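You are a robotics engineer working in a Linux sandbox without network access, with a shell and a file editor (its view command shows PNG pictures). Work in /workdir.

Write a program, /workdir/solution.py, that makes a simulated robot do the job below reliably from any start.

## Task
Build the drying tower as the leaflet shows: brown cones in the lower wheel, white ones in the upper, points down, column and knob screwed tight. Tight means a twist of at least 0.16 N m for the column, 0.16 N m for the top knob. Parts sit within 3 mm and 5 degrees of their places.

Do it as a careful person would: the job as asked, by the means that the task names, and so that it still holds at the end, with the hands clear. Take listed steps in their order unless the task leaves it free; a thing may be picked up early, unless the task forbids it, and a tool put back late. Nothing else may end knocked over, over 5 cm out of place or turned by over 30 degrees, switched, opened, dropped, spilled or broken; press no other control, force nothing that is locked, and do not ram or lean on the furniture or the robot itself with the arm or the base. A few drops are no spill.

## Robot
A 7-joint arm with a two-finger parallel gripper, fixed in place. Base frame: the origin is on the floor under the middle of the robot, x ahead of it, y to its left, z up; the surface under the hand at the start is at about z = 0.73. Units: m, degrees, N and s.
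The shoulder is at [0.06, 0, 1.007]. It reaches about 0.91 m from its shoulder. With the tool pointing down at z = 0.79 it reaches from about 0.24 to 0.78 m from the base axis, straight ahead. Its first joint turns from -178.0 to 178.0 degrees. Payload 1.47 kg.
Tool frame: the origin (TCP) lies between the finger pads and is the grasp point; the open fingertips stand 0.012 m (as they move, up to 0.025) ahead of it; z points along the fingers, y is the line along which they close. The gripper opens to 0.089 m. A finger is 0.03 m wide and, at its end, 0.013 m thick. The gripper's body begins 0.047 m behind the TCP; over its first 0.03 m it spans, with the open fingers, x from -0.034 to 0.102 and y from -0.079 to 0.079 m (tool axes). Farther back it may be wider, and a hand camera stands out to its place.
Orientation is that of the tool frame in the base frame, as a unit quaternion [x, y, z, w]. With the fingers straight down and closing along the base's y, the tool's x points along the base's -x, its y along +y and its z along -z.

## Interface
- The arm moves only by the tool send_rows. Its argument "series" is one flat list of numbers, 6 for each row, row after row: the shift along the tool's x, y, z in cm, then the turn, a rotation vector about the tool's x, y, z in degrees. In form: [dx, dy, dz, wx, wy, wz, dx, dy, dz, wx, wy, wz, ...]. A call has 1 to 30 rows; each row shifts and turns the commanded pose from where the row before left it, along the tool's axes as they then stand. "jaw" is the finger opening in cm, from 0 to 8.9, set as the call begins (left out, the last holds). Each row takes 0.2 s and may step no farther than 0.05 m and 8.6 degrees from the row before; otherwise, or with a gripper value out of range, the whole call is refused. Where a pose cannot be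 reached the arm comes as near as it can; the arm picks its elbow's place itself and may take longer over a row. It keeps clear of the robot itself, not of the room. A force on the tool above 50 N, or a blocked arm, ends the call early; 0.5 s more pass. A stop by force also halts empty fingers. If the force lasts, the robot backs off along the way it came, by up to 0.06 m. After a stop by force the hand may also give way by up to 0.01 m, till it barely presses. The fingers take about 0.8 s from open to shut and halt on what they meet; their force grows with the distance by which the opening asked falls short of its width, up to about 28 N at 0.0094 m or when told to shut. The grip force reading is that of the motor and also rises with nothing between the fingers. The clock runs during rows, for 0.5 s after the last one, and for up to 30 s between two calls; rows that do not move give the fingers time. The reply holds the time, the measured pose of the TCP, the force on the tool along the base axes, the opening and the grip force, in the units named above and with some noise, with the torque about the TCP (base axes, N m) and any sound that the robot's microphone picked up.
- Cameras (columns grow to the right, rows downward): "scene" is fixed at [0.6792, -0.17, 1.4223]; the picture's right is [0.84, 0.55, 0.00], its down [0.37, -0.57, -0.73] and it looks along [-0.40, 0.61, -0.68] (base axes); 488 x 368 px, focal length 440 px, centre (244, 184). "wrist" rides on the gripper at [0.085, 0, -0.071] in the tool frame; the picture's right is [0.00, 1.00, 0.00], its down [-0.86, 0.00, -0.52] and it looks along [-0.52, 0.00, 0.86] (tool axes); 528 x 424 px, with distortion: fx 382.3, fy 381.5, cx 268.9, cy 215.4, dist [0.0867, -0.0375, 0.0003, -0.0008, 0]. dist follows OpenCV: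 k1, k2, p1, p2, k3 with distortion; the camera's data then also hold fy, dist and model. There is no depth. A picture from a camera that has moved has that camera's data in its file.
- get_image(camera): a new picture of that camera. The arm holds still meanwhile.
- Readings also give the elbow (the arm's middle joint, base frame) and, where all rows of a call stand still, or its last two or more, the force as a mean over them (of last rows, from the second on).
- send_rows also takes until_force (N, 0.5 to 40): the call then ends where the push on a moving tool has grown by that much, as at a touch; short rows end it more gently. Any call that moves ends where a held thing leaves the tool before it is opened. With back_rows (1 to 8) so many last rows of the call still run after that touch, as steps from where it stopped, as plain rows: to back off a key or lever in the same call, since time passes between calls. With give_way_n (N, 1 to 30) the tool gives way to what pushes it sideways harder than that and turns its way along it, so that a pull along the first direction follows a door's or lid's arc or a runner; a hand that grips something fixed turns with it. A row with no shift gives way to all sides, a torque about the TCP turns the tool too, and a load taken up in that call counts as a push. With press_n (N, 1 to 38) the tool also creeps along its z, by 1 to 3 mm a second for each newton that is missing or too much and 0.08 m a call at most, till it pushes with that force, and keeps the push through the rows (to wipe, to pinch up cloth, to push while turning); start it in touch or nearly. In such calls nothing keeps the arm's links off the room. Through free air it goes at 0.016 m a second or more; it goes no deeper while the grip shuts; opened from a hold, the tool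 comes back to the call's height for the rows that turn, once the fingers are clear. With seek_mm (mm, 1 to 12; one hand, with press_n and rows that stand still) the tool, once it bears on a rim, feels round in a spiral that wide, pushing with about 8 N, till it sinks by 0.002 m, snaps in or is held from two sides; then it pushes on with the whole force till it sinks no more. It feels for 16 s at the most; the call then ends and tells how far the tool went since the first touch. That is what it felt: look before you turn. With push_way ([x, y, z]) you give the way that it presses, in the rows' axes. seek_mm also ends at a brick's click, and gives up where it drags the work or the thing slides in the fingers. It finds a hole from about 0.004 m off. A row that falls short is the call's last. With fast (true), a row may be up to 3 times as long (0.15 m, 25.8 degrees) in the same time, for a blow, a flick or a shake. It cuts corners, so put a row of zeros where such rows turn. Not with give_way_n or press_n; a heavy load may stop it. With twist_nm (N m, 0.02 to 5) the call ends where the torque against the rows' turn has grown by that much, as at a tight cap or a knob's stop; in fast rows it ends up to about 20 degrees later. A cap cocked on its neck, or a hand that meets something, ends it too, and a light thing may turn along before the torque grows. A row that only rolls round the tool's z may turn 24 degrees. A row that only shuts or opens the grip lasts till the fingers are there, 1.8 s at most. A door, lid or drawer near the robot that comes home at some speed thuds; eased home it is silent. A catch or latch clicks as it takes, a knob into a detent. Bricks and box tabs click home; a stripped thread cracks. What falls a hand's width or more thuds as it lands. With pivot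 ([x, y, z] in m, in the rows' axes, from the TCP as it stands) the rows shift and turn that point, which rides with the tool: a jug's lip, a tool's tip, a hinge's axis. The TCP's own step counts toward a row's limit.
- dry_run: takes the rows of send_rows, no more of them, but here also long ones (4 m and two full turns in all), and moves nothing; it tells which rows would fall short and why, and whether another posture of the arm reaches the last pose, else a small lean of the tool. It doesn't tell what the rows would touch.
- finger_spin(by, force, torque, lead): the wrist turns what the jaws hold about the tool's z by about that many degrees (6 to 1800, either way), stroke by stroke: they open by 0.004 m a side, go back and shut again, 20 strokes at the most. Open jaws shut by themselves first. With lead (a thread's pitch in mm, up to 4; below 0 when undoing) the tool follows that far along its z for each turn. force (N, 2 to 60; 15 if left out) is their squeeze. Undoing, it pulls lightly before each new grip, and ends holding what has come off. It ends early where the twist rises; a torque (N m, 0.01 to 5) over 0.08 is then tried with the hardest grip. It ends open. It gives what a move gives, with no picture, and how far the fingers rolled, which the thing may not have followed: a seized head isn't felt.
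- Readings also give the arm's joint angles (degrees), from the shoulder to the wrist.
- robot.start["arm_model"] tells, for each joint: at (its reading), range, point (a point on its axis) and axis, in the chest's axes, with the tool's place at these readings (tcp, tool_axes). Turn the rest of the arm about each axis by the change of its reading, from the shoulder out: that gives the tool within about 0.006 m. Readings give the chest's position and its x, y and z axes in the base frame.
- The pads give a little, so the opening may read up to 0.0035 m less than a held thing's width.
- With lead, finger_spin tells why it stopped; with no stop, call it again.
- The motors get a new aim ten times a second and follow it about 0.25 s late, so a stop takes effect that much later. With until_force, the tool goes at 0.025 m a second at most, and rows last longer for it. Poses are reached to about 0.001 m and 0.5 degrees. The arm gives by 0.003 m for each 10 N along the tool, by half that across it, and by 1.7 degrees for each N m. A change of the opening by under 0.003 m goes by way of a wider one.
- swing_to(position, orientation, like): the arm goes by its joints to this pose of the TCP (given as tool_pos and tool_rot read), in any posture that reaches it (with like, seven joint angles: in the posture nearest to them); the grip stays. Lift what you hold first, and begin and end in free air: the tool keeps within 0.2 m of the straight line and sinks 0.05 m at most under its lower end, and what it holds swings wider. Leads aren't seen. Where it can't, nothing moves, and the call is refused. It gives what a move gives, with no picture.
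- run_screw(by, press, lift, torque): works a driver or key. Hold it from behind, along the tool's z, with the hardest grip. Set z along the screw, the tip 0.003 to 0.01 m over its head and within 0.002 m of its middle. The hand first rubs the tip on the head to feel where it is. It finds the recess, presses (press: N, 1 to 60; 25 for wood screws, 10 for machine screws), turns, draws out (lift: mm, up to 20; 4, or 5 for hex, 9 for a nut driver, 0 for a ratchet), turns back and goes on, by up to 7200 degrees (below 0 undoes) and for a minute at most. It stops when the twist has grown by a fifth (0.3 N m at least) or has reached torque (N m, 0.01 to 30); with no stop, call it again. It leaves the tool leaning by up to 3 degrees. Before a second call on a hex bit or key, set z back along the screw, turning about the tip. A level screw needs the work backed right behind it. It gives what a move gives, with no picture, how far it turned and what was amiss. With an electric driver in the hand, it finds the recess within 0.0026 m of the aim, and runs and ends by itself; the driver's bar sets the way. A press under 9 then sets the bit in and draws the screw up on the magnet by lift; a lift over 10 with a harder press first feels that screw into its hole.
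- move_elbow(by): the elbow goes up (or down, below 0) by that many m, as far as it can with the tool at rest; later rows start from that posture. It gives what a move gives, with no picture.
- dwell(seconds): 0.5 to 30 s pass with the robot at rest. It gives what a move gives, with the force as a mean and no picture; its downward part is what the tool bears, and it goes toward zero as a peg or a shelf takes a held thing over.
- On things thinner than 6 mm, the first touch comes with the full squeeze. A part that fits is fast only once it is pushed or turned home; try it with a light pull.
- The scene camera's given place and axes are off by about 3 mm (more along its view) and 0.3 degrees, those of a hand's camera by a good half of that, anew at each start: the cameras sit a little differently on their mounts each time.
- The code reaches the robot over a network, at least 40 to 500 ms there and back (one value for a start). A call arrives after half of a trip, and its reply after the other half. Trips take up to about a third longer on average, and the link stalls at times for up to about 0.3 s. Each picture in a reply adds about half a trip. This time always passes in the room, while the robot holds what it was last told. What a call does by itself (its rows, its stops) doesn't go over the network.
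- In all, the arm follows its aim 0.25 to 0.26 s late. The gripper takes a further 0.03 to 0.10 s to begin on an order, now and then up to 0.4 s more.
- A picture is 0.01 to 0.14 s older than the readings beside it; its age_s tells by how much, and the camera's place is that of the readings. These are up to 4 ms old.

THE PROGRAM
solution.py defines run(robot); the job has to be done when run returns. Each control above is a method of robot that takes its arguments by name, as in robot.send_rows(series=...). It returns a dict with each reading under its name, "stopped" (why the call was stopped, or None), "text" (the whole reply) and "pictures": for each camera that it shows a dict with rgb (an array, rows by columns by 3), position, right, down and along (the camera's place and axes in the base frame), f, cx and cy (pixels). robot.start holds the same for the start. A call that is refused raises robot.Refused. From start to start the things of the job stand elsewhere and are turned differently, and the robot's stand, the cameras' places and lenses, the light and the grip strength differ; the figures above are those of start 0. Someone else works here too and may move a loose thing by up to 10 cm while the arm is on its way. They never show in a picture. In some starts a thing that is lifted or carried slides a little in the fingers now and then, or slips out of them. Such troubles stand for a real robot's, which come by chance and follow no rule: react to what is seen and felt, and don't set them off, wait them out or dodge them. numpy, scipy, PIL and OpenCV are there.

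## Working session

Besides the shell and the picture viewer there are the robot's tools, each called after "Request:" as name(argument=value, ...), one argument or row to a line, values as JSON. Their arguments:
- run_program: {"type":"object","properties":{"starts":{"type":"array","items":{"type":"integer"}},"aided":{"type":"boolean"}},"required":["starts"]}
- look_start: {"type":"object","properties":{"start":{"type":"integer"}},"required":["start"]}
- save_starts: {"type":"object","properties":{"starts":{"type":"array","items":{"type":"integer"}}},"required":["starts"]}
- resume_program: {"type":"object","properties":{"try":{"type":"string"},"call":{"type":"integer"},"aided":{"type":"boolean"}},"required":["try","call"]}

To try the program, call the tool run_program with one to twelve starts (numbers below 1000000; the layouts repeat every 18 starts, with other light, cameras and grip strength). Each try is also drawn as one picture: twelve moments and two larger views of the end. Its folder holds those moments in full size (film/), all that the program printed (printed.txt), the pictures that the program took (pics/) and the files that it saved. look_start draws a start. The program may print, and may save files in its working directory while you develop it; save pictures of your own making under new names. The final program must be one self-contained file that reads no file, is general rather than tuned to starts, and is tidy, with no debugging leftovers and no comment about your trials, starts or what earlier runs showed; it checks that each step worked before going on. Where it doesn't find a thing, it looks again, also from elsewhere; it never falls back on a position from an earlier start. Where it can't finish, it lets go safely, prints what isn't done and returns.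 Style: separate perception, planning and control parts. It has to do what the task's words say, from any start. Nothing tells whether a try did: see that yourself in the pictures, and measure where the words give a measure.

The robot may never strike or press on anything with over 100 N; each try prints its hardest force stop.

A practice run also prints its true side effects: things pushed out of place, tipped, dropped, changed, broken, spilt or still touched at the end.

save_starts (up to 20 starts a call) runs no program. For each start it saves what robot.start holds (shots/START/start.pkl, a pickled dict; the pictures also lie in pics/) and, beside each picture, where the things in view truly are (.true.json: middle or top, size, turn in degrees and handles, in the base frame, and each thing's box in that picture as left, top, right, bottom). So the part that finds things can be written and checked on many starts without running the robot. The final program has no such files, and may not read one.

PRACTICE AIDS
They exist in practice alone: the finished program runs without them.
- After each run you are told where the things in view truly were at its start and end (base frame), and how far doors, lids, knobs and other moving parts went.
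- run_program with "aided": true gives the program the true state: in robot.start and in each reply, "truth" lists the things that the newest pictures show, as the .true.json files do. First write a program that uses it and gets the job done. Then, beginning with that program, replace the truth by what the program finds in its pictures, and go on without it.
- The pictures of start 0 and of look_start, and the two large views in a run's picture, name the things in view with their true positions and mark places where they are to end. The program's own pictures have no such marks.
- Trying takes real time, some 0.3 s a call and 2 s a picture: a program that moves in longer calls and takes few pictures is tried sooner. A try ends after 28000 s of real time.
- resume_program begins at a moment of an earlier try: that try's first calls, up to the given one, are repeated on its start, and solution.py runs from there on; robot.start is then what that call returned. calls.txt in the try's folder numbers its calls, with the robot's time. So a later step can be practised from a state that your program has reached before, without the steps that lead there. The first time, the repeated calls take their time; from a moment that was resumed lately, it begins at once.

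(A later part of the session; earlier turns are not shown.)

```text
[move] t=273.1 p=[0.5905, 0.2972, 0.8282] e=[-0.5  0.2  0.2] [ 0.  -0.1  0.1] F=[-0.6, -0.4, 0.1] M=[-0.01, -0.02, 0.02] o=0.0258 g=0.0 J7=0.2 []
   REL down white cone [ 0.  0. 48.] (0, [0.591, 0.297, 0.78]) o 0.0258 t 273.1
[jaw] t=274.1 p=[0.5905, 0.2972, 0.8282] e=[-0.5  0.2  0.2] [ 0.  -0.1  0.1] F=[-0.2, -0.2, 0.9] M=[-0.01, 0.0, 0.02] o=0.0113 g=6.8 J7=0.2 ['mean force: [0.2, -0.12, -0.06]']
   REL shut white cone [ 0.  0. 48.] (0, [0.591, 0.297, 0.78]) o 0.0113 t 274.1
[move] t=276.4 p=[0.5917, 0.2975, 0.95] e=[ 0.7  0.5 -0. ] [ 0.  -0.1  0.1] F=[-0.2, -1.0, 0.3] M=[-0.01, 0.02, -0.03] o=0.0113 g=7.3 J7=0.2 []
   REL up white cone [-0.  1. 48.] (0, [0.592, 0.297, 0.902]) o 0.0113 t 276.4
[move] t=279.4 p=[0.3847, 0.4149, 0.9496] e=[-0.3 -0.1 -0.4] [-0.1  0.1  0. ] F=[-0.1, 0.5, -0.9] M=[0.0, 0.01, 0.01] o=0.0113 g=6.5 J7=2.0 []
   REL over white cone [ 0.  0. 49.] (0, [0.385, 0.415, 0.901]) o 0.0113 t 279.4
   REL wait white cone [ 0.  0. 49.] (0, [0.385, 0.415, 0.901]) o 0.0113 t 279.4
[move] t=282.5 p=[0.5914, 0.2965, 0.9497] e=[ 0.4 -0.5 -0.3] [-0.1 -0.1  0.1] F=[-0.4, -0.1, -0.4] M=[-0.01, 0.02, 0.0] o=0.0113 g=7.0 J7=-0.3 []
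   REL back white cone [ 1. -0. 48.] (0, [0.592, 0.297, 0.902]) o 0.0113 t 282.5
[move] t=284.6 p=[0.5913, 0.2969, 0.8576] e=[ 0.3 -0.1 -0.4] [-0.1 -0.1  0.1] F=[-0.7, 0.4, 0.4] M=[0.02, 0.03, 0.03] o=0.0113 g=7.3 J7=-0.2 []
[move] t=286.6 p=[0.5911, 0.2971, 0.8296] e=[0.1 0.1 0.6] [-0.1 -0.1  0.1] F=[-0.1, -0.7, 0.1] M=[-0.03, 0.0, -0.01] o=0.0113 g=6.9 J7=-0.2 []
   REL down white cone [-0. -0. 49.] (0, [0.591, 0.297, 0.781]) o 0.0113 t 286.6
[jaw] t=287.7 p=[0.5911, 0.297, 0.8295] e=[0.1 0.  0.5] [-0.1 -0.1  0.1] F=[-1.1, 0.2, 0.4] M=[0.01, 0.04, 0.01] o=0.0257 g=0.1 J7=-0.2 ['mean force: [-0.17, -0.08, -0.18]']
[move] t=290.1 p=[0.5915, 0.297, 0.9503] e=[0.5 0.  0.3] [ 0.1 -0.2  0.1] F=[-0.4, 0.2, 0.7] M=[0.01, 0.0, -0.02] o=0.0257 g=0.1 J7=-0.1 []

start 9: the program ran to its end; ended at 346 s after 167 calls; force stops 0; side effects: none; picture: runs/012_start9/film.png
truly, at the start (base frame, m): tower foot middle [0.401, 0.189, 0.765], turned -89.0 degrees; cone wheel middle [0.324, 0.361, 0.75], turned -67.0 degrees; cone wheel middle [0.485, 0.421, 0.75], turned 179.0 degrees; brown cone middle [0.497, 0.007, 0.78], turned -98.0 degrees; brown cone middle [0.491, -0.03, 0.78], turned -98.0 degrees; brown cone middle [0.486, -0.068, 0.78], turned -98.0 degrees; brown cone middle [0.48, -0.105, 0.78], turned -98.0 degrees; brown cone middle [0.475, -0.143, 0.78], turned -98.0 degrees; white cone middle [0.541, 0.001, 0.78], turned -98.0 degrees; white cone middle [0.536, -0.037, 0.78], turned -98.0 degrees; white cone middle [0.53, -0.074, 0.78], turned -98.0 degrees; white cone middle [0.525, -0.112, 0.78], turned -98.0 degrees; white cone middle [0.519, -0.15, 0.78], turned -98.0 degrees; column middle [0.345, 0.54, 0.786], turned -128.0 degrees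; top knob middle [0.497, 0.082, 0.741], turned 119.0 degrees; carrying block middle [0.508, -0.071, 0.745], turned -98.0 degrees
truly, at the end (base frame, m): tower foot middle [0.401, 0.189, 0.765], turned -89.0 degrees; cone wheel middle [0.325, 0.362, 0.75], turned -66.0 degrees; cone wheel middle [0.485, 0.421, 0.75], turned 178.0 degrees; brown cone middle [0.497, 0.007, 0.78], turned -99.0 degrees; brown cone middle [0.491, -0.03, 0.78], turned -100.0 degrees; brown cone middle [0.486, -0.067, 0.78], turned -98.0 degrees; brown cone middle [0.48, -0.106, 0.78], turned -97.0 degrees; brown cone middle [0.475, -0.143, 0.78], turned -94.0 degrees; white cone middle [0.542, 0.001, 0.78], turned -102.0 degrees; white cone middle [0.536, -0.037, 0.78], turned -101.0 degrees; white cone middle [0.531, -0.075, 0.78], turned -99.0 degrees; white cone middle [0.525, -0.112, 0.78], turned -98.0 degrees; white cone middle [0.519, -0.15, 0.78], turned -98.0 degrees; column middle [0.346, 0.54, 0.786], turned -128.0 degrees; top knob middle [0.495, 0.082, 0.741], turned 118.0 degrees; carrying block middle [0.508, -0.071, 0.745], turned -98.0 degrees
 0.8298] e=[0.2 0.2 0.8] [0.2 0.1 0.1] F=[-0.6, -0.2, 0.4] M=[-0.02, -0.02, -0.04] o=0.0265 g=0.1 J7=-0.5 ['mean force: [0.21, -0.38, 0.27]']
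[move] t=318.8 p=[0.5365, -0.0378, 0.9506] e=[ 0.5 -0.8  0.6] [0.2 0.1 0.1] F=[0.2, 0.7, 0.2] M=[-0.03, 0.0, 0.01] o=0.0265 g=0.0 J7=-0.4 []
[swing] t=319.9 p=[0.5305, -0.0741, 0.9499] e=[ 0.5 -0.1 -0.1] [0.2 0.1 0.1] F=[0.9, -0.1, 0.2] M=[0.0, 0.01, -0.02] o=0.0265 g=0.1 J7=-0.4 []
[move] t=322.0 p=[0.5301, -0.0741, 0.9131] e=[ 0.1 -0.1  0.1] [0.1 0.1 0.2] F=[0.1, -0.5, 0.1] M=[0.02, 0.0, -0.01] o=0.0265 g=0.0 J7=-0.5 []
[move] t=324.9 p=[0.5294, -0.0746, 0.828] e=[-0.6 -0.6  0. ] [0.1 0.1 0.1] F=[0.5, 0.3, 0.5] M=[0.0, 0.04, -0.04] o=0.0265 g=0.0 J7=-1.1 []
   REL down white cone [ 1. -1. 48.] (0, [0.53, -0.074, 0.78]) o 0.0265 t 324.9
[jaw] t=326.8 p=[0.5295, -0.0747, 0.8283] e=[-0.5 -0.7  0.3] [0.1 0.1 0.1] F=[-0.7, 0.5, -0.1] M=[-0.02, 0.04, 0.01] o=0.0117 g=12.5 J7=-1.1 ['mean force: [0.14, 0.19, -0.19]']
   REL shut white cone [ 1.  0. 48.] (0, [0.53, -0.075, 0.78]) o 0.0117 t 326.8
[move] t=329.5 p=[0.5298, -0.0749, 0.9503] e=[-0.2 -0.9  0.3] [0.1 0.1 0.1] F=[-0.1, 1.2, 0.7] M=[-0.02, 0.0, 0.01] o=0.0117 g=12.4 J7=-0.5 []
   REL up white cone [ 1.  0. 48.] (0, [0.531, -0.075, 0.902]) o 0.0117 t 329.5
[move] t=333.2 p=[0.4012, 0.189, 0.9499] e=[ 0.2 -0.  -0.1] [ 0.  -0.1 -0.3] F=[0.6, 0.7, 0.8] M=[0.01, -0.01, -0.02] o=0.0117 g=12.7 J7=-3.2 []
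   REL over white cone [ 1. -1. 48.] (0, [0.402, 0.19, 0.902]) o 0.0117 t 333.2
   REL wait white cone [ 1. -1. 48.] (0, [0.402, 0.19, 0.902]) o 0.0117 t 333.2
[move] t=337.5 p=[0.5296, -0.0737, 0.9502] e=[-0.4  0.3  0.2] [ 0.1  0.1 -0.1] F=[-0.7, -0.2, -0.3] M=[0.0, 0.01, 0.0] o=0.0117 g=12.6 J7=0.0 []
   REL back white cone [ 1.  0. 48.] (0, [0.53, -0.074, 0.902]) o 0.0117 t 337.5
[move] t=340.0 p=[0.53, -0.0743, 0.8574] e=[ 0.  -0.3 -0.6] [ 0.1  0.1 -0.1] F=[-0.3, 0.5, -0.4] M=[0.01, 0.01, -0.01] o=0.0117 g=12.8 J7=-0.5 []
[move] t=342.0 p=[0.5297, -0.0745, 0.8291] e=[-0.3 -0.5  0.1] [ 0.1  0.1 -0.1] F=[0.1, 0.7, -0.4] M=[-0.02, -0.01, 0.01] o=0.0117 g=12.5 J7=-0.8 []
   REL down white cone [ 1.  0. 48.] (0, [0.531, -0.075, 0.781]) o 0.0117 t 342.0
[jaw] t=343.3 p=[0.5298, -0.0746, 0.8295] e=[-0.2 -0.6  0.5] [ 0.1  0.1 -0.1] F=[0.1, 0.2, -0.3] M=[0.01, 0.01, -0.01] o=0.0264 g=0.0 J7=-0.8 ['mean force: [0.01, -0.15, -0.42]']
[move] t=346.0 p=[0.5301, -0.0748, 0.9506] e=[ 0.1 -0.8  0.6] [ 0.1  0.1 -0.1] F=[0.1, 0.5, -0.7] M=[-0.02, 0.0, -0.01] o=0.0264 g=0.1 J7=-0.1 []

start 10: the program ran to its end; ended at 292 s after 156 calls; force stops 0; side effects: none; picture: runs/012_start10/film.png
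truly, at the start (base frame, m): tower foot middle [0.568, 0.272, 0.765], turned 14.0 degrees; cone wheel middle [0.356, 0.276, 0.75], turned -43.0 degrees; cone wheel middle [0.592, 0.455, 0.75], turned -82.0 degrees; brown cone middle [0.473, -0.071, 0.78], turned -94.0 degrees; brown cone middle [0.471, -0.109, 0.78], turned -94.0 degrees; brown cone middle [0.468, -0.147, 0.78], turned -94.0 degrees; brown cone middle [0.466, -0.184, 0.78], turned -94.0 degrees; brown cone middle [0.463, -0.222, 0.78], turned -94.0 degrees; white cone middle [0.518, -0.074, 0.78], turned -94.0 degrees; white cone middle [0.515, -0.111, 0.78], turned -94.0 degrees; white cone middle [0.513, -0.149, 0.78], turned -94.0 degrees; white cone middle [0.511, -0.187, 0.78], turned -94.0 degrees; white cone middle [0.508, -0.225, 0.78], turned -94.0 degrees; column middle [0.356, 0.525, 0.786], turned -73.0 degrees; top knob middle [0.522, 0.007, 0.741], turned -62.0 degrees
truly, at the end (base frame, m): tower foot middle [0.568, 0.272, 0.765], turned 14.0 degrees; cone wheel middle [0.359, 0.206, 0.75], turned -44.0 degrees; cone wheel middle [0.592, 0.455, 0.75], turned -82.0 degrees; brown cone middle [0.473, -0.071, 0.78], turned -81.0 degrees; brown cone middle [0.47, -0.108, 0.78], turned -92.0 degrees; brown cone middle [0.469, -0.147, 0.78], turned -96.0 degrees; brown cone middle [0.465, -0.184, 0.78], turned -98.0 degrees; brown cone middle [0.463, -0.222, 0.78], turned -96.0 degrees; white cone middle [0.518, -0.073, 0.78], turned -92.0 degrees; white cone middle [0.516, -0.112, 0.78], turned -90.0 degrees; white cone middle [0.514, -0.149, 0.78], turned -94.0 degrees; white cone middle [0.511, -0.187, 0.78], turned -94.0 degrees; white cone middle [0.508, -0.225, 0.78], turned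 -94.0 degrees; column middle [0.356, 0.524, 0.786], turned -73.0 degrees; top knob middle [0.521, 0.006, 0.741], turned -62.0 degrees; carrying block middle [0.491, -0.148, 0.745], turned -94.0 degrees
0.8292] e=[ 0.2 -0.3  0.2] [-0.1  0.1  0.2] F=[-0.3, 0.1, -0.6] M=[0.01, 0.0, 0.02] o=0.0255 g=0.1 J7=-0.7 ['mean force: [0.03, 0.13, 0.05]']
[move] t=267.0 p=[0.5159, -0.1104, 0.95] e=[0.9 0.6 0. ] [-0.1  0.1  0.2] F=[0.1, 0.2, 0.6] M=[0.0, 0.02, -0.01] o=0.0255 g=0.0 J7=0.1 []
[swing] t=267.8 p=[0.5135, -0.1488, 0.9503] e=[0.5 0.2 0.3] [-0.2  0.1  0.3] F=[-0.6, 0.3, -0.3] M=[0.0, -0.01, 0.0] o=0.0255 g=0.1 J7=-0.3 []
[move] t=269.6 p=[0.5131, -0.1485, 0.9136] e=[0.1 0.5 0.6] [-0.2  0.1  0.3] F=[0.3, 0.7, -0.2] M=[-0.01, 0.0, 0.0] o=0.0255 g=0.1 J7=-0.4 []
[move] t=271.8 p=[0.5125, -0.1496, 0.8279] e=[-0.5 -0.6 -0.1] [-0.2  0.1  0.3] F=[-0.9, 0.4, 0.0] M=[-0.01, -0.01, -0.01] o=0.0255 g=0.2 J7=0.0 []
   REL down white cone [ 0. -1. 48.] (0, [0.513, -0.149, 0.78]) o 0.0255 t 271.8
[jaw] t=272.8 p=[0.5125, -0.1496, 0.828] e=[-0.5 -0.6  0. ] [-0.2  0.1  0.3] F=[-0.6, 0.3, 0.6] M=[0.0, 0.0, 0.01] o=0.0113 g=12.6 J7=0.0 ['mean force: [-0.08, -0.27, 0.0]']
   REL shut white cone [ 1.  0. 48.] (0, [0.513, -0.15, 0.78]) o 0.0113 t 272.8
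[move] t=275.2 p=[0.5128, -0.149, 0.9494] e=[-0.2  0.  -0.6] [-0.2  0.1  0.3] F=[-0.8, 0.6, 0.6] M=[0.01, -0.02, -0.03] o=0.0113 g=12.9 J7=0.0 []
   REL up white cone [ 0. -0. 48.] (0, [0.513, -0.149, 0.901]) o 0.0113 t 275.2
[move] t=279.6 p=[0.5681, 0.271, 0.9503] e=[ 0.1 -1.   0.3] [ 0.1 -0.1 -0.4] F=[-0.4, -0.4, 0.7] M=[0.01, 0.0, 0.02] o=0.0113 g=12.6 J7=5.6 []
   REL over white cone [ 1. -0. 48.] (1, [0.569, 0.272, 0.902]) o 0.0113 t 279.6
   REL wait white cone [ 1. -0. 48.] (1, [0.569, 0.272, 0.902]) o 0.0113 t 279.6
[move] t=284.2 p=[0.5127, -0.1478, 0.9508] e=[-0.3  1.2  0.8] [ 0.1 -0.   0. ] F=[0.0, 0.0, 0.5] M=[-0.01, -0.02, 0.02] o=0.0113 g=12.9 J7=-0.1 []
   REL back white cone [ 1. -0. 48.] (1, [0.514, -0.148, 0.903]) o 0.0113 t 284.2
[move] t=286.4 p=[0.5123, -0.1489, 0.8582] e=[-0.7  0.1  0.2] [ 0.1 -0.   0. ] F=[-0.3, 0.3, 0.3] M=[-0.02, -0.04, 0.0] o=0.0113 g=12.3 J7=-0.6 []
[move] t=288.1 p=[0.5129, -0.1492, 0.8286] e=[-0.1 -0.2 -0.4] [0.1 0.1 0. ] F=[-1.4, 0.5, -0.2] M=[0.01, 0.02, 0.0] o=0.0113 g=12.9 J7=-0.8 []
   REL down white cone [ 0. -0. 49.] (0, [0.513, -0.149, 0.78]) o 0.0113 t 288.1
[jaw] t=289.1 p=[0.5129, -0.1492, 0.8287] e=[-0.1 -0.2 -0.3] [0.1 0.1 0. ] F=[-0.1, -0.1, -0.5] M=[0.0, -0.02, 0.0] o=0.0265 g=0.0 J7=-0.8 ['mean force: [-0.11, -0.16, 0.09]']
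[move] t=291.6 p=[0.5124, -0.1492, 0.9507] e=[-0.6 -0.2  0.7] [ 0.1 -0.   0. ] F=[-0.1, -0.2, -1.0] M=[0.03, 0.04, 0.01] o=0.0265 g=0.1 J7=-0.3 []

start 11: the program ran to its end; ended at 238 s after 145 calls; force stops 0; side effects: none; picture: runs/012_start11/film.png
truly, at the start (base frame, m): tower foot middle [0.343, 0.388, 0.765], turned -118.0 degrees; cone wheel middle [0.189, 0.553, 0.75], turned 135.0 degrees; cone wheel middle [0.21, 0.794, 0.75], turned -71.0 degrees; brown cone middle [0.538, 0.347, 0.78], turned -58.0 degrees; brown cone middle [0.558, 0.315, 0.78], turned -58.0 degrees; brown cone middle [0.578, 0.283, 0.78], turned -58.0 degrees; brown cone middle [0.598, 0.251, 0.78], turned -58.0 degrees; brown cone middle [0.618, 0.218, 0.78], turned -58.0 degrees; white cone middle [0.576, 0.371, 0.78], turned -58.0 degrees; white cone middle [0.597, 0.339, 0.78], turned -58.0 degrees; white cone middle [0.617, 0.307, 0.78], turned -58.0 degrees; white cone middle [0.637, 0.274, 0.78], turned -58.0 degrees; white cone middle [0.657, 0.242, 0.78], turned -58.0 degrees; column middle [0.246, 0.624, 0.786], turned -58.0 degrees; top knob middle [0.401, 0.626, 0.741], turned 44.0 degrees
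truly, at the end (base frame, m): tower foot middle [0.343, 0.388, 0.765], turned -118.0 degrees; cone wheel middle [0.189, 0.553, 0.75], turned 136.0 degrees; cone wheel middle [0.21, 0.794, 0.75], turned -71.0 degrees; brown cone middle [0.538, 0.348, 0.78], turned -58.0 degrees; brown cone middle [0.559, 0.315, 0.78], turned -58.0 degrees; brown cone middle [0.578, 0.283, 0.78], turned -58.0 degrees; brown cone middle [0.598, 0.251, 0.78], turned -55.0 degrees; brown cone middle [0.618, 0.219, 0.78], turned -53.0 degrees; white cone middle [0.576, 0.371, 0.78], turned -61.0 degrees; white cone middle [0.597, 0.339, 0.78], turned -59.0 degrees; white cone middle [0.617, 0.307, 0.78], turned -49.0 degrees; white cone middle [0.637, 0.274, 0.78], turned -58.0 degrees; white cone middle [0.657, 0.242, 0.78], turned -58.0 degrees; column middle [0.246, 0.624, 0.786], turned -59.0 degrees; top knob middle [0.401, 0.626, 0.741], turned 44.0 degrees; carrying block middle [0.597, 0.295, 0.745], turned -58.0 degrees
9] e=[ 0.1 -0.4  0. ] [-0.1  0.1 -0.1] F=[-0.9, 0.3, 0.2] M=[0.01, 0.02, 0.03] o=0.0254 g=0.1 J7=0.6 ['mean force: [-0.16, -0.01, -0.03]']
[move] t=215.9 p=[0.5973, 0.339, 0.9505] e=[0.3 0.  0.5] [-0.1  0.1 -0.1] F=[0.1, 0.6, -0.1] M=[-0.01, -0.02, -0.01] o=0.0254 g=0.1 J7=0.6 []
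[swing] t=216.7 p=[0.6161, 0.3081, 0.9498] e=[-0.9  1.1 -0.2] [-0.1  0.1  0.4] F=[-0.3, 1.0, 0.6] M=[0.01, -0.03, -0.01] o=0.0254 g=0.0 J7=-0.1 []
[move] t=218.5 p=[0.6169, 0.3065, 0.9127] e=[-0.1 -0.5 -0.3] [-0.   0.1 -0. ] F=[0.2, -0.4, -1.2] M=[-0.02, -0.01, -0.01] o=0.0254 g=0.1 J7=0.2 []
[move] t=220.5 p=[0.6177, 0.3063, 0.8272] e=[ 0.7 -0.7 -0.8] [-0.   0.1 -0. ] F=[0.2, -0.3, 0.4] M=[-0.01, 0.02, -0.01] o=0.0254 g=0.2 J7=0.3 []
   REL down white cone [-0. -1. 47.] (0, [0.617, 0.307, 0.78]) o 0.0254 t 220.5
[jaw] t=221.5 p=[0.6177, 0.3063, 0.8273] e=[ 0.7 -0.7 -0.7] [-0.   0.1 -0. ] F=[0.2, 0.7, 0.2] M=[-0.02, 0.0, 0.02] o=0.0115 g=9.1 J7=0.3 ['mean force: [0.14, 0.12, -0.11]']
   REL shut white cone [-1. -0. 47.] (0, [0.617, 0.306, 0.78]) o 0.0115 t 221.5
[move] t=223.8 p=[0.6173, 0.3068, 0.9505] e=[ 0.3 -0.2  0.5] [-0.   0.1 -0. ] F=[-0.4, -0.3, -0.5] M=[-0.05, -0.01, 0.03] o=0.0113 g=8.4 J7=0.4 []
   REL up white cone [-1.  1. 48.] (0, [0.617, 0.306, 0.903]) o 0.0113 t 223.8
[move] t=227.2 p=[0.3421, 0.3885, 0.9508] e=[-0.9  0.5  0.8] [ 0.1  0.1 -0.1] F=[-0.2, 0.9, 1.2] M=[-0.02, 0.02, -0.02] o=0.0113 g=9.1 J7=0.8 []
   REL over white cone [-1.  0. 47.] (1, [0.342, 0.388, 0.904]) o 0.0113 t 227.2
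   REL wait white cone [-1.  0. 47.] (1, [0.342, 0.388, 0.904]) o 0.0113 t 227.2
[move] t=230.6 p=[0.6173, 0.3063, 0.9494] e=[ 0.3 -0.7 -0.6] [-0.2 -0.2  0.1] F=[-0.1, -0.6, 0.5] M=[0.01, -0.01, -0.01] o=0.0113 g=8.1 J7=-0.1 []
   REL back white cone [-1. -1. 44.] (0, [0.616, 0.306, 0.905]) o 0.0113 t 230.6
[move] t=232.8 p=[0.6171, 0.3064, 0.8578] e=[ 0.1 -0.6 -0.2] [-0.2 -0.2  0.1] F=[0.3, 0.4, -0.2] M=[0.04, 0.01, -0.01] o=0.0113 g=8.1 J7=0.0 []
[move] t=234.5 p=[0.6178, 0.3075, 0.8279] e=[ 0.8  0.5 -1.1] [-0.2 -0.2  0.1] F=[0.2, 0.1, 0.5] M=[0.03, 0.02, -0.01] o=0.0113 g=8.0 J7=0.1 []
   REL down white cone [-1. -0. 44.] (0, [0.617, 0.307, 0.784]) o 0.0113 t 234.5
[jaw] t=235.5 p=[0.6179, 0.3073, 0.828] e=[ 0.9  0.3 -1. ] [-0.2 -0.2  0.1] F=[-0.5, 0.4, -0.2] M=[0.02, -0.01, -0.01] o=0.0263 g=0.1 J7=0.1 ['mean force: [0.26, -0.05, 0.04]']
[move] t=237.8 p=[0.6171, 0.3071, 0.9509] e=[0.1 0.1 0.9] [-0.2 -0.2  0.1] F=[0.8, 0.2, -0.6] M=[-0.02, 0.02, 0.0] o=0.0263 g=0.0 J7=0.2 []

start 12: the program ran to its end; ended at 296 s after 167 calls; force stops 0; side effects: none; picture: runs/012_start12/film.png
truly, at the start (base frame, m): tower foot middle [0.275, 0.481, 0.765], turned 148.0 degrees; cone wheel middle [0.064, 0.537, 0.75], turned 134.0 degrees; cone wheel middle [0.197, 0.671, 0.75], turned -64.0 degrees; brown cone middle [0.415, 0.34, 0.78], turned -74.0 degrees; brown cone middle [0.425, 0.304, 0.78], turned -74.0 degrees; brown cone middle [0.436, 0.267, 0.78], turned -74.0 degrees; brown cone middle [0.446, 0.231, 0.78], turned -74.0 degrees; brown cone middle [0.457, 0.194, 0.78], turned -74.0 degrees; white cone middle [0.458, 0.353, 0.78], turned -74.0 degrees; white cone middle [0.469, 0.316, 0.78], turned -74.0 degrees; white cone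 middle [0.479, 0.279, 0.78], turned -74.0 degrees; white cone middle [0.489, 0.243, 0.78], turned -74.0 degrees; white cone middle [0.5, 0.206, 0.78], turned -74.0 degrees; column middle [-0.039, 0.59, 0.786], turned -37.0 degrees; top knob middle [0.187, 0.3, 0.741], turned -9.0 degrees
truly, at the end (base frame, m): tower foot middle [0.275, 0.481, 0.765], turned 148.0 degrees; cone wheel middle [0.064, 0.537, 0.75], turned 134.0 degrees; cone wheel middle [0.196, 0.673, 0.75], turned -65.0 degrees; brown cone middle [0.415, 0.34, 0.78], turned -73.0 degrees; brown cone middle [0.425, 0.304, 0.78], turned -71.0 degrees; brown cone middle [0.436, 0.267, 0.78], turned -69.0 degrees; brown cone middle [0.446, 0.231, 0.78], turned -74.0 degrees; brown cone middle [0.457, 0.194, 0.78], turned -79.0 degrees; white cone middle [0.458, 0.353, 0.78], turned -71.0 degrees; white cone middle [0.469, 0.316, 0.78], turned -72.0 degrees; white cone middle [0.479, 0.28, 0.78], turned -71.0 degrees; white cone middle [0.489, 0.243, 0.78], turned -74.0 degrees; white cone middle [0.5, 0.206, 0.78], turned -74.0 degrees; column middle [-0.038, 0.589, 0.786], turned -37.0 degrees; top knob middle [0.187, 0.299, 0.741], turned -8.0 degrees; carrying block middle [0.457, 0.273, 0.745], turned -74.0 degrees
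9, 0.3158, 0.8288] e=[-0.1 -0.2 -0.2] [-0. -0.  0.] F=[0.3, 0.1, -0.4] M=[-0.01, -0.03, 0.0] o=0.0265 g=0.1 J7=0.8 ['mean force: [-0.17, -0.1, -0.23]']
[move] t=273.2 p=[0.4685, 0.316, 0.9497] e=[-0.5  0.  -0.3] [-0. -0.  0.] F=[0.3, -0.3, -0.6] M=[0.03, -0.02, -0.01] o=0.0265 g=0.1 J7=0.5 []
[swing] t=274.0 p=[0.4789, 0.2792, 0.9499] e=[-0.1  0.2 -0.1] [-0.1  0.1 -0.1] F=[-0.6, -0.6, 0.4] M=[0.04, 0.02, 0.02] o=0.0265 g=0.1 J7=0.3 []
[move] t=275.8 p=[0.4791, 0.279, 0.9135] e=[0.1 0.  0.5] [-0.1  0.1 -0.1] F=[0.4, -0.1, 0.4] M=[0.01, 0.0, 0.0] o=0.0265 g=0.0 J7=0.5 []
[move] t=277.9 p=[0.4785, 0.2787, 0.8278] e=[-0.5 -0.3 -0.2] [-0.1  0.1 -0.1] F=[-0.1, -0.9, 0.6] M=[0.02, 0.0, -0.03] o=0.0265 g=0.0 J7=0.9 []
   REL down white cone [ 1. -0. 48.] (0, [0.479, 0.279, 0.78]) o 0.0265 t 277.9
[jaw] t=279.4 p=[0.4785, 0.2787, 0.8278] e=[-0.5 -0.3 -0.2] [-0.1  0.1 -0.1] F=[0.2, 0.3, -0.3] M=[-0.01, 0.02, -0.02] o=0.0113 g=13.6 J7=0.9 ['mean force: [-0.14, -0.03, 0.13]']
   REL shut white cone [ 1. -0. 48.] (0, [0.479, 0.279, 0.78]) o 0.0113 t 279.4
[move] t=281.8 p=[0.479, 0.2785, 0.9488] e=[ 0.  -0.5 -1.2] [-0.1  0.1 -0.1] F=[0.2, -0.8, 0.7] M=[0.01, -0.02, 0.05] o=0.0113 g=14.1 J7=0.4 []
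   REL up white cone [ 1.  0. 48.] (0, [0.48, 0.279, 0.901]) o 0.0113 t 281.8
[move] t=285.2 p=[0.276, 0.4809, 0.9504] e=[ 1.  -0.1  0.4] [ 0.1  0.3 -0.2] F=[-0.5, -0.9, 0.0] M=[0.01, 0.03, 0.0] o=0.0113 g=13.6 J7=3.1 []
   REL over white cone [ 1. -0. 48.] (1, [0.276, 0.482, 0.902]) o 0.0113 t 285.2
   REL wait white cone [ 1. -0. 48.] (1, [0.276, 0.482, 0.902]) o 0.0113 t 285.2
[move] t=288.7 p=[0.4783, 0.2791, 0.9499] e=[-0.7  0.1 -0.1] [-0.1  0.1  0.2] F=[1.0, -0.4, 0.2] M=[0.03, -0.02, -0.01] o=0.0113 g=13.8 J7=0.4 []
   REL back white cone [ 1. -0. 48.] (0, [0.479, 0.28, 0.902]) o 0.0113 t 288.7
[move] t=290.9 p=[0.478, 0.2793, 0.8576] e=[-1.   0.3 -0.4] [-0.1  0.1  0.3] F=[-0.1, -1.3, 1.0] M=[0.02, 0.01, -0.01] o=0.0113 g=13.7 J7=0.1 []
[move] t=292.7 p=[0.4788, 0.2793, 0.8295] e=[-0.2  0.3  0.5] [-0.1  0.1  0.3] F=[0.8, -0.3, 0.4] M=[-0.02, 0.04, 0.0] o=0.0113 g=13.4 J7=0.1 []
   REL down white cone [ 1. -1. 47.] (0, [0.479, 0.28, 0.782]) o 0.0113 t 292.7
[jaw] t=293.7 p=[0.4789, 0.2793, 0.8295] e=[-0.1  0.3  0.5] [-0.1  0.1 -0.2] F=[0.0, 0.5, -0.2] M=[-0.01, 0.02, -0.01] o=0.026 g=0.0 J7=0.6 ['mean force: [0.02, 0.16, 0.09]']
[move] t=296.1 p=[0.4785, 0.2784, 0.9501] e=[-0.5 -0.6  0.1] [-0.1  0.1 -0.2] F=[0.7, -0.3, -0.3] M=[0.01, 0.03, 0.03] o=0.0262 g=0.0 J7=0.4 []
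```

```bash
cd /workdir; ls; cat solution.py; for s in 1 2 3 4 5 6 7 8 9 10 11 12; do echo "== $s"; grep -E "MOVED|GONE|LOST" runs/012_start$s/printed.txt | cut -c1-220; done
```

```text
dev
pics
runs
shots
solution.py
start0
tmp
import numpy as np
from scipy.spatial.transform import Rotation as Rot
np.set_printoptions(suppress=True,linewidth=200)
def ori(yaw,tilt=0):
    return Rot.from_euler('z',yaw,degrees=True)*Rot.from_euler('y',-tilt,degrees=True)*Rot.from_quat([0,1,0,0])
def radial(p): return np.degrees(np.arctan2(p[1],p[0]-.06))
STD=('time_s','tool_pos','tool_rot','force','moment','opening','grip_force','joint angles','elbow','chest position','chest axes',"joints allow a turn about the tool's z of")
class Arm:
    def __init__(s,robot):
        s.robot=robot; s.cp=np.array(robot.start['tool_pos']); s.cR=Rot.from_quat(robot.start['tool_rot']); s.truth=None; s.note(robot.start,'start')
    def note(s,r,tag):
        if 'tool_pos' in r:
            s.r=r; s.p=np.array(r['tool_pos']); s.R=Rot.from_quat(r['tool_rot'])
            extra=[l for l in r['text'].split('\n') if l.split(':')[0] not in STD]
            print(f"[{tag}] t={r['time_s']} p={r['tool_pos']} e={((s.p-s.cp)*1e3).round(1)} {np.degrees((s.R*s.cR.inv()).as_rotvec()).round(1)} F={r['force']} M={r['moment']} o={r['opening']} g={r['grip_force']} J7={r['joint angles'][6]} {extra}")
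        if r.get('truth'): s.truth=r['truth']
        return r
    def rows(s,rows,tag='rows',**k):
        r=s.robot.send_rows(series=[float(x) for r in rows for x in r],**k)
        for q in rows:
            s.cp=s.cp+s.cR.apply(np.array(q[:3])/100); s.cR=s.cR*Rot.from_rotvec(np.radians(q[3:]))
        s.note(r,tag)
        if r['stopped'] or 'press_n' in k: s.cp=s.p.copy()
        return r
    def move(s,p,R=None,step=.03,turn=8,tag='move',ease=4,rest=0,**k):
        R=R or s.cR; p=np.array(p,float)
        w=(s.cR.inv()*R).as_rotvec(); d=p-s.cp; L=np.linalg.norm(d)
        n=int(max(1,np.ceil(L/step),np.ceil(np.degrees(np.linalg.norm(w))/turn)))
        f=np.r_[np.ones(n),0.4**np.arange(1,ease+1)]; f/=f.sum(); c=np.r_[0,np.cumsum(f)]
        rows=[list((s.cR*Rot.from_rotvec(w*c[i])).inv().apply(d)*f[i]*100)+list(np.degrees(w)*f[i]) for i in range(len(f))]
        rows+=[[0]*6]*rest
        while rows:
            r=s.rows(rows[:30],tag,**k); rows=rows[30:]
            if r['stopped']: break
        return r
    def jaw(s,w,n=1):
        return s.rows([[0]*6]*n,'jaw',jaw=w*100)
    def swing(s,p,phi=180,tilt=0):
        a=radial(p); R=ori(a+phi,tilt); s.cp=np.array(p,float); s.cR=R
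        return s.note(s.robot.swing_to(position=[float(x) for x in p],orientation=[float(x) for x in R.as_quat()],like=[float(a),10.,0.,100.,0.,80.,float(180-phi)]),'swing')
    def dwell(s,t=.5): return s.note(s.robot.dwell(seconds=t),'dwell')
    def pic(s,*names,cam='wrist'):
        r=s.robot.get_image(camera=cam); s.note(r,'pic')
        for n in names:
            for t in find(s.truth or [],n): print('   T',n,t['centre'],t['yaw'],t['tilt'],t['foot_top_z'],{k:v for k,v in t.items() if k not in('name','centre','yaw','tilt','foot_top_z','size','box')})
        return r
def find(truth,name):
    return [t for t in truth if t['name']==name]
CAM=np.array([.085,0,-.071]); AL=np.array([-.516,0,.8566])
def run(robot):
    a=Arm(robot)
    K={}
    def upd():
        for t in a.truth or []:
            L=K.setdefault(t['name'],[])
            d=[np.hypot(*(np.array(t['centre'][:2])-x['centre'][:2])) for x in L]
            if L and min(d)<.015: continue
            L.append(t)
    upd()
    a.move([*a.cp[:2],1.1])
    for ang in (0,33,66,99):
        a.swing([.06+.5*np.cos(np.radians(ang)),.5*np.sin(np.radians(ang)),1.12],180,-31)
        a.pic(); upd()
        if ang in(0,99): a.pic(cam='scene'); upd()
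    for n,L in K.items():
        if 'cone' not in n or 'wheel' in n: print('KNOWN',n,[(t['centre'],t['yaw']) for t in L])
    foot=np.array(K['tower foot'][0]['centre'][:2])
    def near(q,name):
        T=find(a.truth,name)
        if not T: return None
        return min(T,key=lambda t:np.linalg.norm(np.array(t['centre'])-q))
    def rel(name,tag):
        t=near(a.p-[0,0,.03],name)
        print('   REL',tag,name,None if t is None else (a.R.inv().apply(np.array(t['centre'])-a.p)*1000).round(0),t and (t['tilt'],t['centre']),'o',a.r['opening'],'t',a.r['time_s'])
    jobs=[('cone wheel',t,.7815,0,5) for t in K['cone wheel']]+[('column',K['column'][0],.802,0,4.5)]+[('brown cone',t,.828,.008,2.6) for t in K['brown cone'][:5]]+[('top knob',K['top knob'][0],.7615,0,4.8)]+[('white cone',t,.828,.008,2.6) for t in K['white cone'][:3]]
    for name,t,z,jw,op in jobs:
        q=np.array(t['centre'][:2]); r=np.hypot(q[0]-.06,q[1])
        if r>.69:
            u=(q-[.06,0])/r
            a.swing([*(q-u*.06),.92],180,-28); a.pic(); continue
        a.swing([*q,.95]); a.move([*q,z+.085],jaw=op)
        a.pic()
        t2=near(np.array(t['centre']),name)
        if t2 is None: print('GONE',name); a.move([*q,.95]); continue
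        q2=np.array(t2['centre'][:2])
        if np.linalg.norm(q2-q)>.003: print('MOVED',name,q,q2,a.r['time_s']); a.move([*q,.95]); continue
        a.move([*q,z]); rel(name,'down')
        a.jaw(jw); rel(name,'shut')
        w=a.r['opening']
        ok=True
        for tag,p in (('up',[*q,.95]),('over',[*foot,.95]),('wait',None),('back',[*q,.95]),('down',[*q,z+.001])):
            if p is None: a.pic()
            elif tag=='down': a.move([*q,z+.03]); a.move(p,step=.005,until_force=4,ease=0)
            else: a.move(p,ori(radial(p)+180))
            rel(name,tag)
            if a.r['opening']<w-.002 or (a.r['stopped'] and tag!='down'):
                print('LOST',name,tag,a.r['text'].split('\n')[11:]); a.dwell(2); a.pic(name); a.pic(name,cam='scene'); ok=False; break
        a.jaw(op/100)
        a.move([*a.cp[:2],.95])
== 1
LOST brown cone over ['chest axes: [[1.0, 0.0, 0.0], [0.0, 1.0, 0.0], [0.0, 0.0, 1.0]]', 'heard: thud', 'stopped in row 11: the held thing left the tool; the commanded pose is now the measured one']
== 2
== 3
== 4
== 5
== 6
LOST white cone back ['chest axes: [[1.0, -0.0002, 0.0001], [0.0002, 1.0, 0.0002], [-0.0001, -0.0002, 1.0]]', 'stopped in row 10: the held thing left the tool; the commanded pose is now the measured one']
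== 7
== 8
== 9
== 10
== 11
== 12
```

```bash
cd /workdir; cat tmp/geo.py; cat tmp/mont.py; ls runs/012_start1 runs/012_start1/pics | head -100
```

```text
import numpy as np, json, cv2
from PIL import Image
def load(p):
    j=json.load(open(p+'.json')); j={k:(np.array(v) if isinstance(v,list) else v) for k,v in j.items()}
    j['rgb']=np.array(Image.open(p+'.png').convert('RGB')); return j
def proj(c,P):
    d=np.asarray(P)-c['position']; z=d@c['along']; x=d@c['right']/z; y=d@c['down']/z
    if 'dist' in c:
        k1,k2,p1,p2,k3=c['dist']; r2=x*x+y*y; g=1+k1*r2+k2*r2*r2
        x,y=x*g+2*p1*x*y+p2*(r2+2*x*x), y*g+p1*(r2+2*y*y)+2*p2*x*y
    return np.stack([c['cx']+c['f']*x,c['cy']+c.get('fy',c['f'])*y],-1)
def zoom(c,box,s,circles=(),gamma=0.7):
    x0,y0,x1,y1=box
    im=cv2.resize(c['rgb'][y0:y1,x0:x1],None,fx=s,fy=s,interpolation=cv2.INTER_CUBIC)
    im=(255*(im/255.)**gamma).astype(np.uint8)
    for (x,y,z,r) in circles:
        a=np.linspace(0,2*np.pi,48,endpoint=False)
        uv=proj(c,np.stack([x+r*np.cos(a),y+r*np.sin(a),z+0*a],1))
        for u,v in (uv+0.5-[x0,y0])*s: cv2.circle(im,(int(u),int(v)),1,(255,0,0),-1)
    return im[::-1,::-1]
import sys,glob
from PIL import Image,ImageDraw
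def mont(files,out,cols=3,crop=None,scale=1,rot=False):
    ims=[]
    for x in files:
        im=Image.open(x).convert('RGB')
        if crop: im=im.crop(crop)
        if rot: im=im.rotate(180)
        im=im.resize((int(im.width*scale),int(im.height*scale)),Image.LANCZOS)
        ImageDraw.Draw(im).text((3,3),x.split('/')[-1],fill=(255,255,0))
        ims.append(im)
    w=max(i.width for i in ims);h=max(i.height for i in ims)
    W=Image.new('RGB',(w*cols,h*((len(ims)+cols-1)//cols)))
    for i,im in enumerate(ims): W.paste(im,((i%cols)*w,(i//cols)*h))
    W.save(out)
runs/012_start1:
calls.txt
film
film.png
pics
printed.txt
solution.py

runs/012_start1/pics:
000_scene.json
000_scene.png
000_wrist.json
000_wrist.png
004_wrist.json
004_wrist.png
005_scene.json
005_scene.png
007_wrist.json
007_wrist.png
009_wrist.json
009_wrist.png
012_wrist.json
012_wrist.png
013_scene.json
013_scene.png
016_wrist.json
016_wrist.png
023_wrist.json
023_wrist.png
032_wrist.json
032_wrist.png
036_wrist.json
036_wrist.png
043_wrist.json
043_wrist.png
054_wrist.json
054_wrist.png
060_wrist.json
060_wrist.png
071_wrist.json
071_wrist.png
079_wrist.json
079_wrist.png
080_scene.json
080_scene.png
086_wrist.json
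086_wrist.png
092_wrist.json
092_wrist.png
101_wrist.json
101_wrist.png
107_wrist.json
107_wrist.png
117_wrist.json
117_wrist.png
123_wrist.json
123_wrist.png
132_wrist.json
132_wrist.png
138_wrist.json
138_wrist.png
147_wrist.json
147_wrist.png
153_wrist.json
153_wrist.png
162_wrist.json
162_wrist.png
168_wrist.json
168_wrist.png
177_wrist.json
177_wrist.png
182_wrist.json
182_wrist.png
```

```bash
cd /workdir; for s in 1 2 3 4 5 6 7 8 9 10 11 12; do echo "== $s"; grep -E "KNOWN" runs/012_start$s/printed.txt | cut -c1-200; done
```

```text
== 1
KNOWN tower foot [([0.422, 0.397, 0.765], 44.0)]
KNOWN cone wheel [([0.186, 0.464, 0.75], -124.0), ([0.23, 0.728, 0.75], 163.0)]
KNOWN column [([0.288, 0.616, 0.786], -71.0)]
KNOWN top knob [([0.329, 0.248, 0.741], -8.0)]
KNOWN carrying block [([0.586, 0.259, 0.745], -22.0)]
== 2
KNOWN tower foot [([0.338, 0.488, 0.765], -110.0)]
KNOWN cone wheel [([0.08, 0.537, 0.75], -38.0), ([0.202, 0.658, 0.75], -136.0)]
KNOWN top knob [([0.42, 0.607, 0.741], 95.0)]
KNOWN carrying block [([0.488, 0.307, 0.745], -59.0)]
KNOWN catch tray [([0.774, -0.081, 0.745], -45.0)]
KNOWN column [([0.015, 0.742, 0.786], -34.0)]
== 3
KNOWN tower foot [([0.138, 0.406, 0.765], 21.0)]
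KNOWN cone wheel [([-0.03, 0.572, 0.75], -164.0), ([0.217, 0.752, 0.75], -132.0)]
KNOWN column [([0.09, 0.639, 0.786], -30.0)]
KNOWN top knob [([0.202, 0.593, 0.741], -70.0)]
KNOWN carrying block [([0.435, 0.334, 0.745], -61.0)]
KNOWN catch tray [([0.739, -0.117, 0.745], -45.0)]
KNOWN leaflet [([0.494, 0.593, 0.863], -56.0)]
== 4
KNOWN tower foot [([0.441, 0.466, 0.765], 100.0)]
KNOWN cone wheel [([0.161, 0.589, 0.75], 156.0), ([0.349, 0.652, 0.75], 64.0)]
KNOWN column [([0.147, 0.732, 0.786], -46.0)]
KNOWN top knob [([0.271, 0.533, 0.741], 119.0)]
KNOWN carrying block [([0.608, 0.286, 0.745], -23.0)]
== 5
KNOWN tower foot [([0.284, 0.549, 0.765], -69.0)]
KNOWN cone wheel [([0.063, 0.5, 0.75], 110.0), ([0.117, 0.7, 0.75], 29.0)]
KNOWN column [([-0.118, 0.651, 0.786], -61.0)]
KNOWN top knob [([-0.047, 0.728, 0.741], 102.0)]
KNOWN carrying block [([0.415, 0.327, 0.745], -16.0)]
KNOWN catch tray [([0.704, -0.081, 0.745], -45.0)]
== 6
KNOWN tower foot [([0.386, 0.357, 0.765], 91.0)]
KNOWN cone wheel [([0.169, 0.493, 0.75], 136.0), ([0.3, 0.781, 0.75], 171.0)]
KNOWN column [([0.089, 0.586, 0.786], -15.0)]
KNOWN top knob [([0.436, 0.521, 0.741], -65.0)]
KNOWN carrying block [([0.633, 0.279, 0.745], -74.0)]
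== 7
KNOWN tower foot [([0.203, 0.311, 0.765], -74.0)]
KNOWN cone wheel [([0.079, 0.577, 0.75], -126.0), ([0.186, 0.679, 0.75], -133.0)]
KNOWN column [([-0.086, 0.641, 0.786], -67.0)]
KNOWN top knob [([0.115, 0.43, 0.741], 38.0)]
KNOWN catch tray [([0.739, -0.117, 0.745], -45.0)]
KNOWN blue bearing block [([0.795, -0.018, 0.74], -45.0)]
KNOWN carrying block [([0.427, 0.41, 0.745], -22.0)]
KNOWN leaflet [([0.467, 0.725, 0.863], -38.0)]
== 8
KNOWN tower foot [([0.385, 0.415, 0.765], 49.0)]
KNOWN cone wheel [([0.145, 0.382, 0.75], -85.0), ([0.256, 0.64, 0.75], 178.0)]
KNOWN column [([0.082, 0.507, 0.786], -13.0)]
KNOWN top knob [([0.057, 0.617, 0.741], -85.0)]
KNOWN carrying block [([0.576, 0.281, 0.745], -43.0)]
KNOWN leaflet [([0.613, 0.5, 0.863], -46.0)]
== 9
KNOWN tower foot [([0.401, 0.189, 0.765], -89.0)]
KNOWN cone wheel [([0.324, 0.361, 0.75], -67.0), ([0.485, 0.421, 0.75], 179.0)]
KNOWN column [([0.345, 0.54, 0.786], -128.0)]
KNOWN top knob [([0.497, 0.082, 0.741], 119.0)]
KNOWN carrying block [([0.508, -0.071, 0.745], -98.0)]
KNOWN leaflet [([0.745, 0.164, 0.863], -75.0)]
== 10
KNOWN tower foot [([0.568, 0.272, 0.765], 14.0)]
KNOWN cone wheel [([0.356, 0.276, 0.75], -43.0), ([0.592, 0.455, 0.75], -82.0)]
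KNOWN column [([0.356, 0.525, 0.786], -73.0)]
KNOWN top knob [([0.522, 0.007, 0.741], -62.0)]
KNOWN leaflet [([0.799, 0.105, 0.863], -97.0)]
== 11
KNOWN tower foot [([0.343, 0.388, 0.765], -118.0)]
KNOWN cone wheel [([0.189, 0.553, 0.75], 135.0), ([0.21, 0.794, 0.75], -71.0)]
KNOWN column [([0.246, 0.624, 0.786], -58.0)]
KNOWN top knob [([0.401, 0.626, 0.741], 44.0)]
KNOWN carrying block [([0.597, 0.295, 0.745], -58.0)]
== 12
KNOWN tower foot [([0.275, 0.481, 0.765], 148.0)]
KNOWN cone wheel [([0.064, 0.537, 0.75], 134.0), ([0.197, 0.671, 0.75], -64.0)]
KNOWN column [([-0.039, 0.59, 0.786], -37.0)]
KNOWN top knob [([0.187, 0.3, 0.741], -9.0)]
KNOWN carrying block [([0.457, 0.273, 0.745], -74.0)]
```

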